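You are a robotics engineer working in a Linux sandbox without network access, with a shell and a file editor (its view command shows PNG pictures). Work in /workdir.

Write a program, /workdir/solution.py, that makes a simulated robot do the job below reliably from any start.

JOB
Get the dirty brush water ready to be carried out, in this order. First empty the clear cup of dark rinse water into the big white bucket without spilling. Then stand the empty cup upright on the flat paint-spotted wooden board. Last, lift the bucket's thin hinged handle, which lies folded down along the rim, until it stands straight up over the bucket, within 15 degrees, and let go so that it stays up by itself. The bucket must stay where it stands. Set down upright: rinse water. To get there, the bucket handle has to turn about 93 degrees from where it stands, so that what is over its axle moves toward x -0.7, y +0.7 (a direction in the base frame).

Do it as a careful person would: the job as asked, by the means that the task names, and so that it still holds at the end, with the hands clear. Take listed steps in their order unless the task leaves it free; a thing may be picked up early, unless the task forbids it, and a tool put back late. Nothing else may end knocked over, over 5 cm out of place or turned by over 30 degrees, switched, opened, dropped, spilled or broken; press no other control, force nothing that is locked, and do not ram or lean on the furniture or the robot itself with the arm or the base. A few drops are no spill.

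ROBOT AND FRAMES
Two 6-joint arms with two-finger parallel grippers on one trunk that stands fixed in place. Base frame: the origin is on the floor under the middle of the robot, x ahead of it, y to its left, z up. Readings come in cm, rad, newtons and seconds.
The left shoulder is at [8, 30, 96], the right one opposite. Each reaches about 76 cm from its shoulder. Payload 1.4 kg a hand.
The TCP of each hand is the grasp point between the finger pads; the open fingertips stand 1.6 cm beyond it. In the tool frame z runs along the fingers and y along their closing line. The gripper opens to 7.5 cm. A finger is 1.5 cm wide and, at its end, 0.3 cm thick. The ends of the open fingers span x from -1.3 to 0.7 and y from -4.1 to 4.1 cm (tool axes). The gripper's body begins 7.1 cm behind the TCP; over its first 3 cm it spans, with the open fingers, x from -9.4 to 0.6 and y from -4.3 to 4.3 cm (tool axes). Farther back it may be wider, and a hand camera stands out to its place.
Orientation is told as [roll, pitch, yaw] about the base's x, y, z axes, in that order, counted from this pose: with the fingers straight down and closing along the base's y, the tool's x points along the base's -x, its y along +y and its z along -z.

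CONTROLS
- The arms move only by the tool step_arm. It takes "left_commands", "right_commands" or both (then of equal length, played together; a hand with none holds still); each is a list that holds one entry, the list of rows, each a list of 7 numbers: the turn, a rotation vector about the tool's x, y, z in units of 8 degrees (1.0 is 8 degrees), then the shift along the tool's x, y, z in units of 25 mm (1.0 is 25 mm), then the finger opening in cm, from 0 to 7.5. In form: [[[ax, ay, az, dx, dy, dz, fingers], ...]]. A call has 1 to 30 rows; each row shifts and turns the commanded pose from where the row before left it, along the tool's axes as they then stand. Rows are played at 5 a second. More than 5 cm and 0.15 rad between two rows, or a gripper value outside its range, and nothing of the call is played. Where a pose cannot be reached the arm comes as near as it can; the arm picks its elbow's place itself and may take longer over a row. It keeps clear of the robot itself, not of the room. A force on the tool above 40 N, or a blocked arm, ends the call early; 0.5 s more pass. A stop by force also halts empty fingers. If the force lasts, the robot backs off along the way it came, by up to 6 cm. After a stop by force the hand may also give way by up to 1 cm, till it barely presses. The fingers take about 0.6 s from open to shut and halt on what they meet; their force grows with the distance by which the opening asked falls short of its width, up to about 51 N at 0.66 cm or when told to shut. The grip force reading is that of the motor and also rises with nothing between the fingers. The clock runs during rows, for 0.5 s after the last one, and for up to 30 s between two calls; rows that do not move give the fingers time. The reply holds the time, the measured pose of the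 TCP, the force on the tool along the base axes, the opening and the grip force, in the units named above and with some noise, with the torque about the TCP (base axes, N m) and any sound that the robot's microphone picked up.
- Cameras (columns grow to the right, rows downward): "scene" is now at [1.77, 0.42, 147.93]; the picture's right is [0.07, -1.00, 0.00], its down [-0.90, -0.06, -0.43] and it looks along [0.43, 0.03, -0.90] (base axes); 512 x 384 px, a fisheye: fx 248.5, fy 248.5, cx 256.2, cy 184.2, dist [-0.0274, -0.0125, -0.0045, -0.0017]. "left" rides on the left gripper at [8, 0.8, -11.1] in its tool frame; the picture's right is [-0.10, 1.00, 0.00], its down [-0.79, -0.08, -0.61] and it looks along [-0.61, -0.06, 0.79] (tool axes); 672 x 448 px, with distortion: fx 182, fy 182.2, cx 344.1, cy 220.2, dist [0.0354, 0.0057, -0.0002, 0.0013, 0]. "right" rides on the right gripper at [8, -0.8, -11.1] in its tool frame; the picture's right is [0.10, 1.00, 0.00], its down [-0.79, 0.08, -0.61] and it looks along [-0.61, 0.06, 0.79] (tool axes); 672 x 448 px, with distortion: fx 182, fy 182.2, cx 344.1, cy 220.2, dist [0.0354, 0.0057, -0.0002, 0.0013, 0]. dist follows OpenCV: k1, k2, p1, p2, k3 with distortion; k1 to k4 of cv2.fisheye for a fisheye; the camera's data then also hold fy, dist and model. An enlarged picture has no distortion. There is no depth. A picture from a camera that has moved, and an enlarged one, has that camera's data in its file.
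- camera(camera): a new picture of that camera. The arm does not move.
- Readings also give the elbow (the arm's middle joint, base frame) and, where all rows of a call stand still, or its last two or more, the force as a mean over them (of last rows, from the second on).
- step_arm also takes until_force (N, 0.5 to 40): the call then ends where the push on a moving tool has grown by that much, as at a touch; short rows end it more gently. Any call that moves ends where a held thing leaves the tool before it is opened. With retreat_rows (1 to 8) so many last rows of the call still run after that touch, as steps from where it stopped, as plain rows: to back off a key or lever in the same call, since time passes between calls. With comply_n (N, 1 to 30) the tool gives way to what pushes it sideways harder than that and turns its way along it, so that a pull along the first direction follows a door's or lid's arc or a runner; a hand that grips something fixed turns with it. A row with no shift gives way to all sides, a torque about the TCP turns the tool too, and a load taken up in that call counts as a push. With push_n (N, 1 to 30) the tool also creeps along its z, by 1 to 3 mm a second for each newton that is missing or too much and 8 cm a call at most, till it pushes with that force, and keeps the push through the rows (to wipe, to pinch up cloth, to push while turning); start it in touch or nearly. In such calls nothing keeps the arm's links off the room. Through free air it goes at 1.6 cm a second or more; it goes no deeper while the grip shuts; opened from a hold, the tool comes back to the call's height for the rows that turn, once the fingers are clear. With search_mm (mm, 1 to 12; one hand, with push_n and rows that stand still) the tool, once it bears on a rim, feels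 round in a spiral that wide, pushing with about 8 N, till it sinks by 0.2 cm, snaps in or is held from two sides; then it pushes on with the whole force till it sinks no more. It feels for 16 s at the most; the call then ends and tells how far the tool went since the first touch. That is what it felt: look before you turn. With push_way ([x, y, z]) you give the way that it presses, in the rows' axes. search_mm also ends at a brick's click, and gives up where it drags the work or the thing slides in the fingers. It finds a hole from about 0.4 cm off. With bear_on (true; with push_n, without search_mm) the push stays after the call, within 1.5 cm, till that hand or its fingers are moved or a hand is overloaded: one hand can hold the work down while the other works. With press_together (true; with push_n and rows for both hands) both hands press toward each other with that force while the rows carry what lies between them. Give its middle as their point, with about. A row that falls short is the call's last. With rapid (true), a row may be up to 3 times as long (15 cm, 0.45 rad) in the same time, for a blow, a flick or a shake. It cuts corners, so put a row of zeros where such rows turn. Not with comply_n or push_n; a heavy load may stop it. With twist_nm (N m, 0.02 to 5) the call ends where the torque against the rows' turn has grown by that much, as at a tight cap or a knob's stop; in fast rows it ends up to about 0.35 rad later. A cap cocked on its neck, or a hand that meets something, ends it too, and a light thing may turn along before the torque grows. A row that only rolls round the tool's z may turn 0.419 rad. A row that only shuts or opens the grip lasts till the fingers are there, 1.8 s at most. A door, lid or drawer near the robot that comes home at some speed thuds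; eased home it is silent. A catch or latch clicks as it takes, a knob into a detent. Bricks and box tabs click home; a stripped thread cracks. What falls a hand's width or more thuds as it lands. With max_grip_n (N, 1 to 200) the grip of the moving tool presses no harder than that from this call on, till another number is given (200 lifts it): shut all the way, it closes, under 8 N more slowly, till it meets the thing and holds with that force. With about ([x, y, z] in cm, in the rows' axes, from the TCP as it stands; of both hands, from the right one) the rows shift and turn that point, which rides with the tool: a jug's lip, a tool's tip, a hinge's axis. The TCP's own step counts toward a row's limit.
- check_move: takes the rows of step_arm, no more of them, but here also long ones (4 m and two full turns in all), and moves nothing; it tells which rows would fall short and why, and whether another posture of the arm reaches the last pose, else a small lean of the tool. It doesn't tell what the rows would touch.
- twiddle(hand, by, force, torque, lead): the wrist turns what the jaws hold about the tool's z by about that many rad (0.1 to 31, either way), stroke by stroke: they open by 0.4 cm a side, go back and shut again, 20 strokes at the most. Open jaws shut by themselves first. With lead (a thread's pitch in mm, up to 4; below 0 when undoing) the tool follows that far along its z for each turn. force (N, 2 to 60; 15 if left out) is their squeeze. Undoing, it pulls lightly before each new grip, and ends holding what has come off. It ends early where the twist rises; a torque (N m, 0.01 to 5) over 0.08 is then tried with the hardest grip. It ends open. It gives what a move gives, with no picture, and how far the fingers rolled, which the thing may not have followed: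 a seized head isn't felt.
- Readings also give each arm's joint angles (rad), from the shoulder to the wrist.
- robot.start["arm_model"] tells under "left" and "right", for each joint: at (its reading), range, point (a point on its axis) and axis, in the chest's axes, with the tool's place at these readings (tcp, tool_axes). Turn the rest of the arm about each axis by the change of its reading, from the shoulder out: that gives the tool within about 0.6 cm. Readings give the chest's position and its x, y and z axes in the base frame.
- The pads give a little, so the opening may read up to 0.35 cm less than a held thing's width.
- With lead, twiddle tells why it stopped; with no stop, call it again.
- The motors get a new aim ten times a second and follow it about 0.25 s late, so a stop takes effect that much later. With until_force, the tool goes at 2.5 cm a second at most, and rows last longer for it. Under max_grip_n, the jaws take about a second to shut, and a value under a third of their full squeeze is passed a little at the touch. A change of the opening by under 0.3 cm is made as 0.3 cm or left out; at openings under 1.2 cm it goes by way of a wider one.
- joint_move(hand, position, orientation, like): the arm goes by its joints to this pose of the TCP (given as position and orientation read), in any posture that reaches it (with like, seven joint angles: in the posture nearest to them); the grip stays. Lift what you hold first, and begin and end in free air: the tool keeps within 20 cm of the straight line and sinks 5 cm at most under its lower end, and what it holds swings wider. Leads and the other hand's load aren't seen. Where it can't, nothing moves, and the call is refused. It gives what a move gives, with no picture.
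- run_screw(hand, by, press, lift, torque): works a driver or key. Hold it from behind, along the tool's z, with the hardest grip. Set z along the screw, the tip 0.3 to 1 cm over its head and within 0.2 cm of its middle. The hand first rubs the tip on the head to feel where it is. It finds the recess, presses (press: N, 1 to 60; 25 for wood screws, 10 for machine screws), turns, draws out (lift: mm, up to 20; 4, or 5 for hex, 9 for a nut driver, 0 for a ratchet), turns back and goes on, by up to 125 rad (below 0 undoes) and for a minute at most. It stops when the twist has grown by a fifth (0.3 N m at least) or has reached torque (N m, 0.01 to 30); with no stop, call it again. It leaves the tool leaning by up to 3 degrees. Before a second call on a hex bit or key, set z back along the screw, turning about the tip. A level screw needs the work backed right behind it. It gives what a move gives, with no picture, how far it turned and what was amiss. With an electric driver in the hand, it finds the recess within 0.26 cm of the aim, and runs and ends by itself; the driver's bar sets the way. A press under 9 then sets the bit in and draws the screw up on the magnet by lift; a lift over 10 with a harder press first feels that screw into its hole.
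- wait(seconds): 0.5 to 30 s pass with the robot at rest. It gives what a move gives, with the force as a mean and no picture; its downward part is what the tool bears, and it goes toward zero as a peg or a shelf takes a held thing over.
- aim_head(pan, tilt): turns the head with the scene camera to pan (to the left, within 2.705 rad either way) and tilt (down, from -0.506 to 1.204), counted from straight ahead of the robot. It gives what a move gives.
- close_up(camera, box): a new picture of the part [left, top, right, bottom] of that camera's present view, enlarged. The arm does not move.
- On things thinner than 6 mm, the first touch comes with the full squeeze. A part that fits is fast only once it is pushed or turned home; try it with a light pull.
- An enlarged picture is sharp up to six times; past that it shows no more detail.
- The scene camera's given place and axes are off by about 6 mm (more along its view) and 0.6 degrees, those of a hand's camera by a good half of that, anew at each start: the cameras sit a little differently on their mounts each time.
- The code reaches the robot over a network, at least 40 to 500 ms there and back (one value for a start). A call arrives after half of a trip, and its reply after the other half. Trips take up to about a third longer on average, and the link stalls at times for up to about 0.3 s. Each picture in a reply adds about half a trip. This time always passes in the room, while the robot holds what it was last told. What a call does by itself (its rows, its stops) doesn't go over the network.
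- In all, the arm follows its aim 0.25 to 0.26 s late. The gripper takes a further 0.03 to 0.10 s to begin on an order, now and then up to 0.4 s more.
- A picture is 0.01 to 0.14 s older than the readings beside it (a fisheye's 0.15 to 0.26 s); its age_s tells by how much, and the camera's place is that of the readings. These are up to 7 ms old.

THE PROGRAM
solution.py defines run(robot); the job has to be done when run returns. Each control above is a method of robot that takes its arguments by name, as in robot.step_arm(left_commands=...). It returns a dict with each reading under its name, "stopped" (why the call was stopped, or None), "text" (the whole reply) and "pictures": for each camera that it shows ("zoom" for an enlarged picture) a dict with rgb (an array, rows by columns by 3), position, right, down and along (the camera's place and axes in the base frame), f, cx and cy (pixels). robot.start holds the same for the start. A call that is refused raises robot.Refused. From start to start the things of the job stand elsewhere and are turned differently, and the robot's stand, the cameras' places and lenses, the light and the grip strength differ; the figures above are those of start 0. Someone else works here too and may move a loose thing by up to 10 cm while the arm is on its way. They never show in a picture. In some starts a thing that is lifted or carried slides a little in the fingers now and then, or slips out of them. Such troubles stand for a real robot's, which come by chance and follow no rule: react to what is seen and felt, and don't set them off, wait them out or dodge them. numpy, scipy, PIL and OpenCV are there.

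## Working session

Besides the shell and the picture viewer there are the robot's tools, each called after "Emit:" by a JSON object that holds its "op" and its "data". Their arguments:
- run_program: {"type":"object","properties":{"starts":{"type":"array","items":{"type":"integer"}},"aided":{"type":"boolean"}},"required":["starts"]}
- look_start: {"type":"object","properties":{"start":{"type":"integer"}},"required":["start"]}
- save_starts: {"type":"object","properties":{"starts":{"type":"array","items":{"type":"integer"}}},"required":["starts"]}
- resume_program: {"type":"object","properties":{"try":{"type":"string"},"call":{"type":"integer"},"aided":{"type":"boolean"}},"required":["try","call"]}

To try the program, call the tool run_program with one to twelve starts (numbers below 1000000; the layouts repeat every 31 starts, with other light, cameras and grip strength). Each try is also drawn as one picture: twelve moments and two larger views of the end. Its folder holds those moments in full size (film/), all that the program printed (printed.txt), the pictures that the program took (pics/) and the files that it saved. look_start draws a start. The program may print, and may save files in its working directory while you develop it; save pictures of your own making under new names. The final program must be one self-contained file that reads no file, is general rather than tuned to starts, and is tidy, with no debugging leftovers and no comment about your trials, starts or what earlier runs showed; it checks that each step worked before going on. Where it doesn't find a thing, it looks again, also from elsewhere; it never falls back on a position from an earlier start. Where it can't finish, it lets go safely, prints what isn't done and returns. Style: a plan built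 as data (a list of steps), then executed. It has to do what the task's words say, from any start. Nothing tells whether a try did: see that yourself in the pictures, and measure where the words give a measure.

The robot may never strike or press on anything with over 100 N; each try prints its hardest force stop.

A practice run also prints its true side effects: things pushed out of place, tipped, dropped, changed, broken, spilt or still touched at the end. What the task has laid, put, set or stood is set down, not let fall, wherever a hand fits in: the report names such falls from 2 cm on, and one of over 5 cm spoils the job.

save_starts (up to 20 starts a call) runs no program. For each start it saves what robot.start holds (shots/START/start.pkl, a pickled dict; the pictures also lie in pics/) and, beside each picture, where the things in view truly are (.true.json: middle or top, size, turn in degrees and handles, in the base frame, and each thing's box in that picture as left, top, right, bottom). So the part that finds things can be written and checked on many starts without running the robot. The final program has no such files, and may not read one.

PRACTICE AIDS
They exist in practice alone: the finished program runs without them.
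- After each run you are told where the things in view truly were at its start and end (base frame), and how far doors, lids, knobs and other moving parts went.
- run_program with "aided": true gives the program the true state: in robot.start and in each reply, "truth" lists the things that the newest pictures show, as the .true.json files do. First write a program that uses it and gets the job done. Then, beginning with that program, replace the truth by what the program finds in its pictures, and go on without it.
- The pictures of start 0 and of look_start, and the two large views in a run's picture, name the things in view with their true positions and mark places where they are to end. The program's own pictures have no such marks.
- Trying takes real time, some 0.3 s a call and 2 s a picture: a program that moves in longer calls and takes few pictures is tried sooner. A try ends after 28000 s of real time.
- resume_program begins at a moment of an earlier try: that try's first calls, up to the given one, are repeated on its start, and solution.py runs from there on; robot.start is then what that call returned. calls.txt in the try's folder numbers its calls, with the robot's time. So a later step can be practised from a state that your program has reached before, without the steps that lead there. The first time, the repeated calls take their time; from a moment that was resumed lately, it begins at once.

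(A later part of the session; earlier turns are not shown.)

View /tmp/m038b.png

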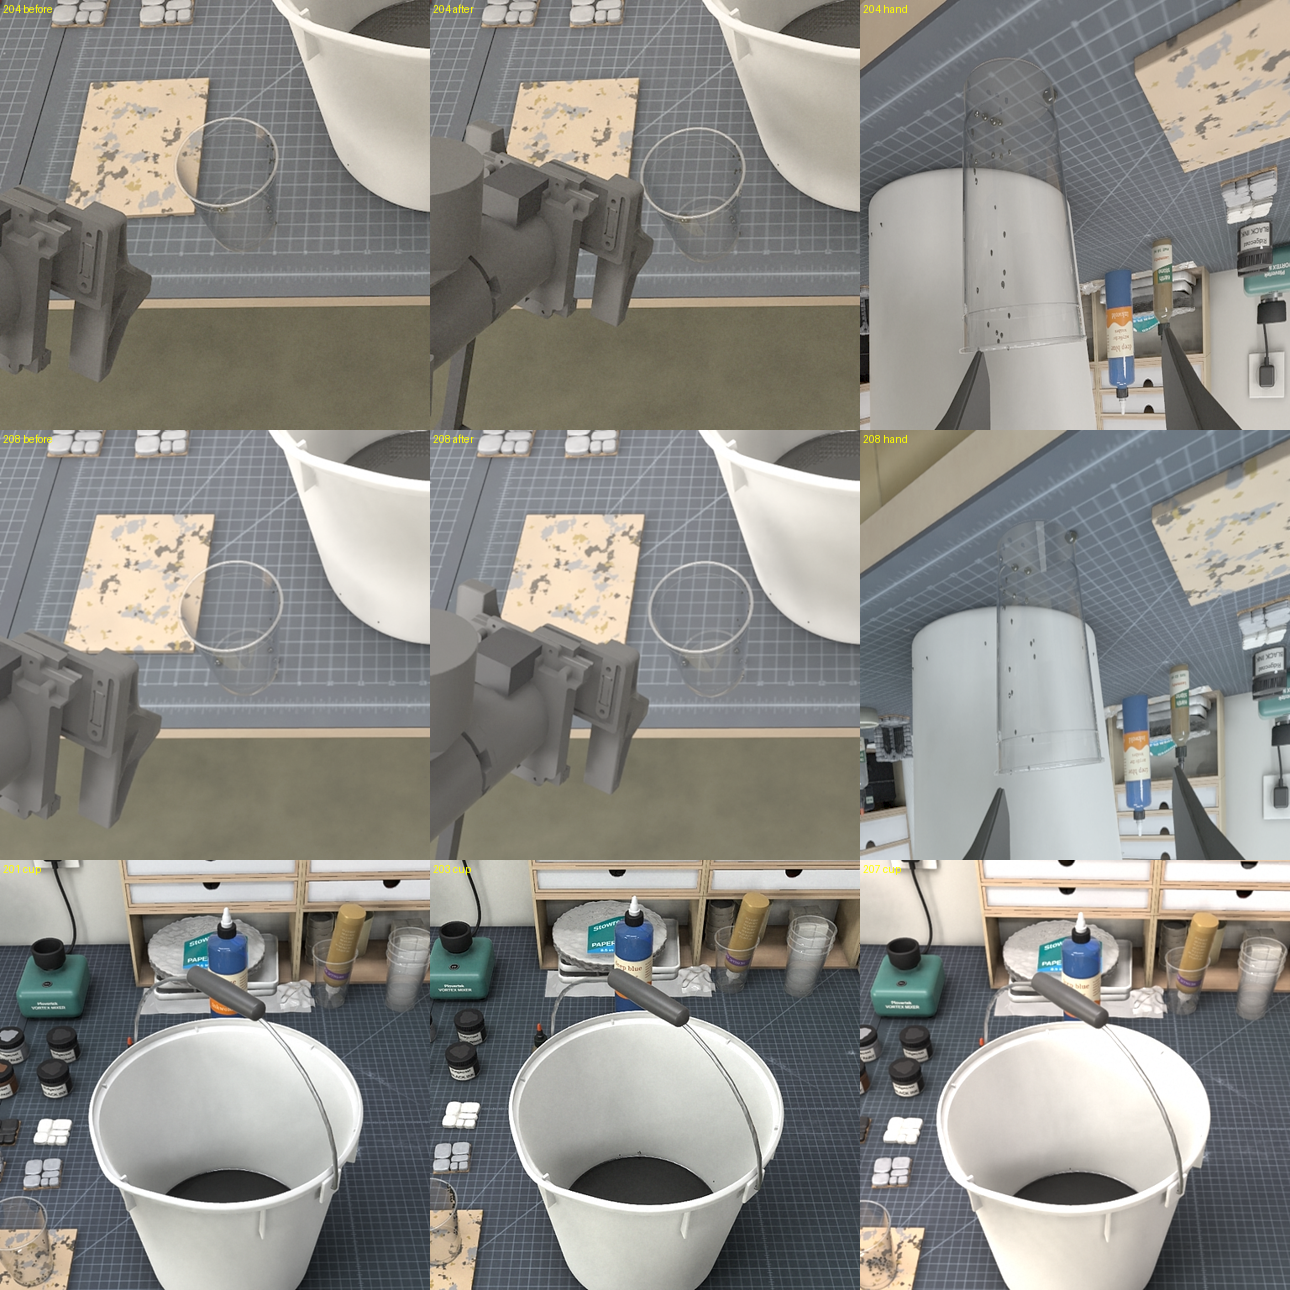

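```bash
cd /workdir && cmp solution.py runs/038_start211/solution.py && echo "same as tried" && python3 -m py_compile solution.py && wc -l solution.py && grep -nE "dbg|truth|pickle|open\(|start [0-9]|TODO" solution.py; grep -n "^import\|^from\|print(" solution.py; for s in $(seq 200 211); do echo "$s: $(cat runs/038_start$s/printed.txt | tr '\n' ' ')"; done; tail -22 solution.py
```

```text
same as tried
1000 solution.py
6:from contextlib import suppress
8:import cv2
9:import numpy as np
10:from scipy.spatial.transform import Rotation
675:            print(f"{name}: {trouble}")
999:            print("Not done:", "; ".join(step[0] for step in PLAN[number:]))
200: 
201: 
202: 
203: 
204: stand the cup on the board: the cup has moved 
205: 
206: 
207: 
208: stand the cup on the board: the cup has moved 
209: 
210: 
211: 


PLAN = [
    ("move the right hand out of the view", "right", [Job.clear_view]),
    ("move the left hand out of the view", "left", [Job.clear_view]),
    ("find the bucket and the board", "right", [Job.survey]),
    ("empty the cup into the bucket", "right", [Job.take_full_cup, Job.carry_to_bucket, Job.pour]),
    ("pass the cup to the left hand", "right", [Job.pass_cup, Job.withdraw]),
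    ("stand the cup on the board", "left",
     [Job.take_cup, Job.carry_to_board, Job.lower_cup, Job.withdraw, Job.check_cup]),
    ("raise the bucket's handle", "right", [Job.raise_handle, Job.withdraw, Job.check_handle]),
]
ATTEMPTS = 4


def run(robot):
    job = Job(robot)
    for number, (name, side, actions) in enumerate(PLAN):
        if not any(job.attempt(name, side, actions) for _ in range(ATTEMPTS)):
            job.attempt("let go", side, [Job.put_back, Job.withdraw])
            print("Not done:", "; ".join(step[0] for step in PLAN[number:]))
            return
```

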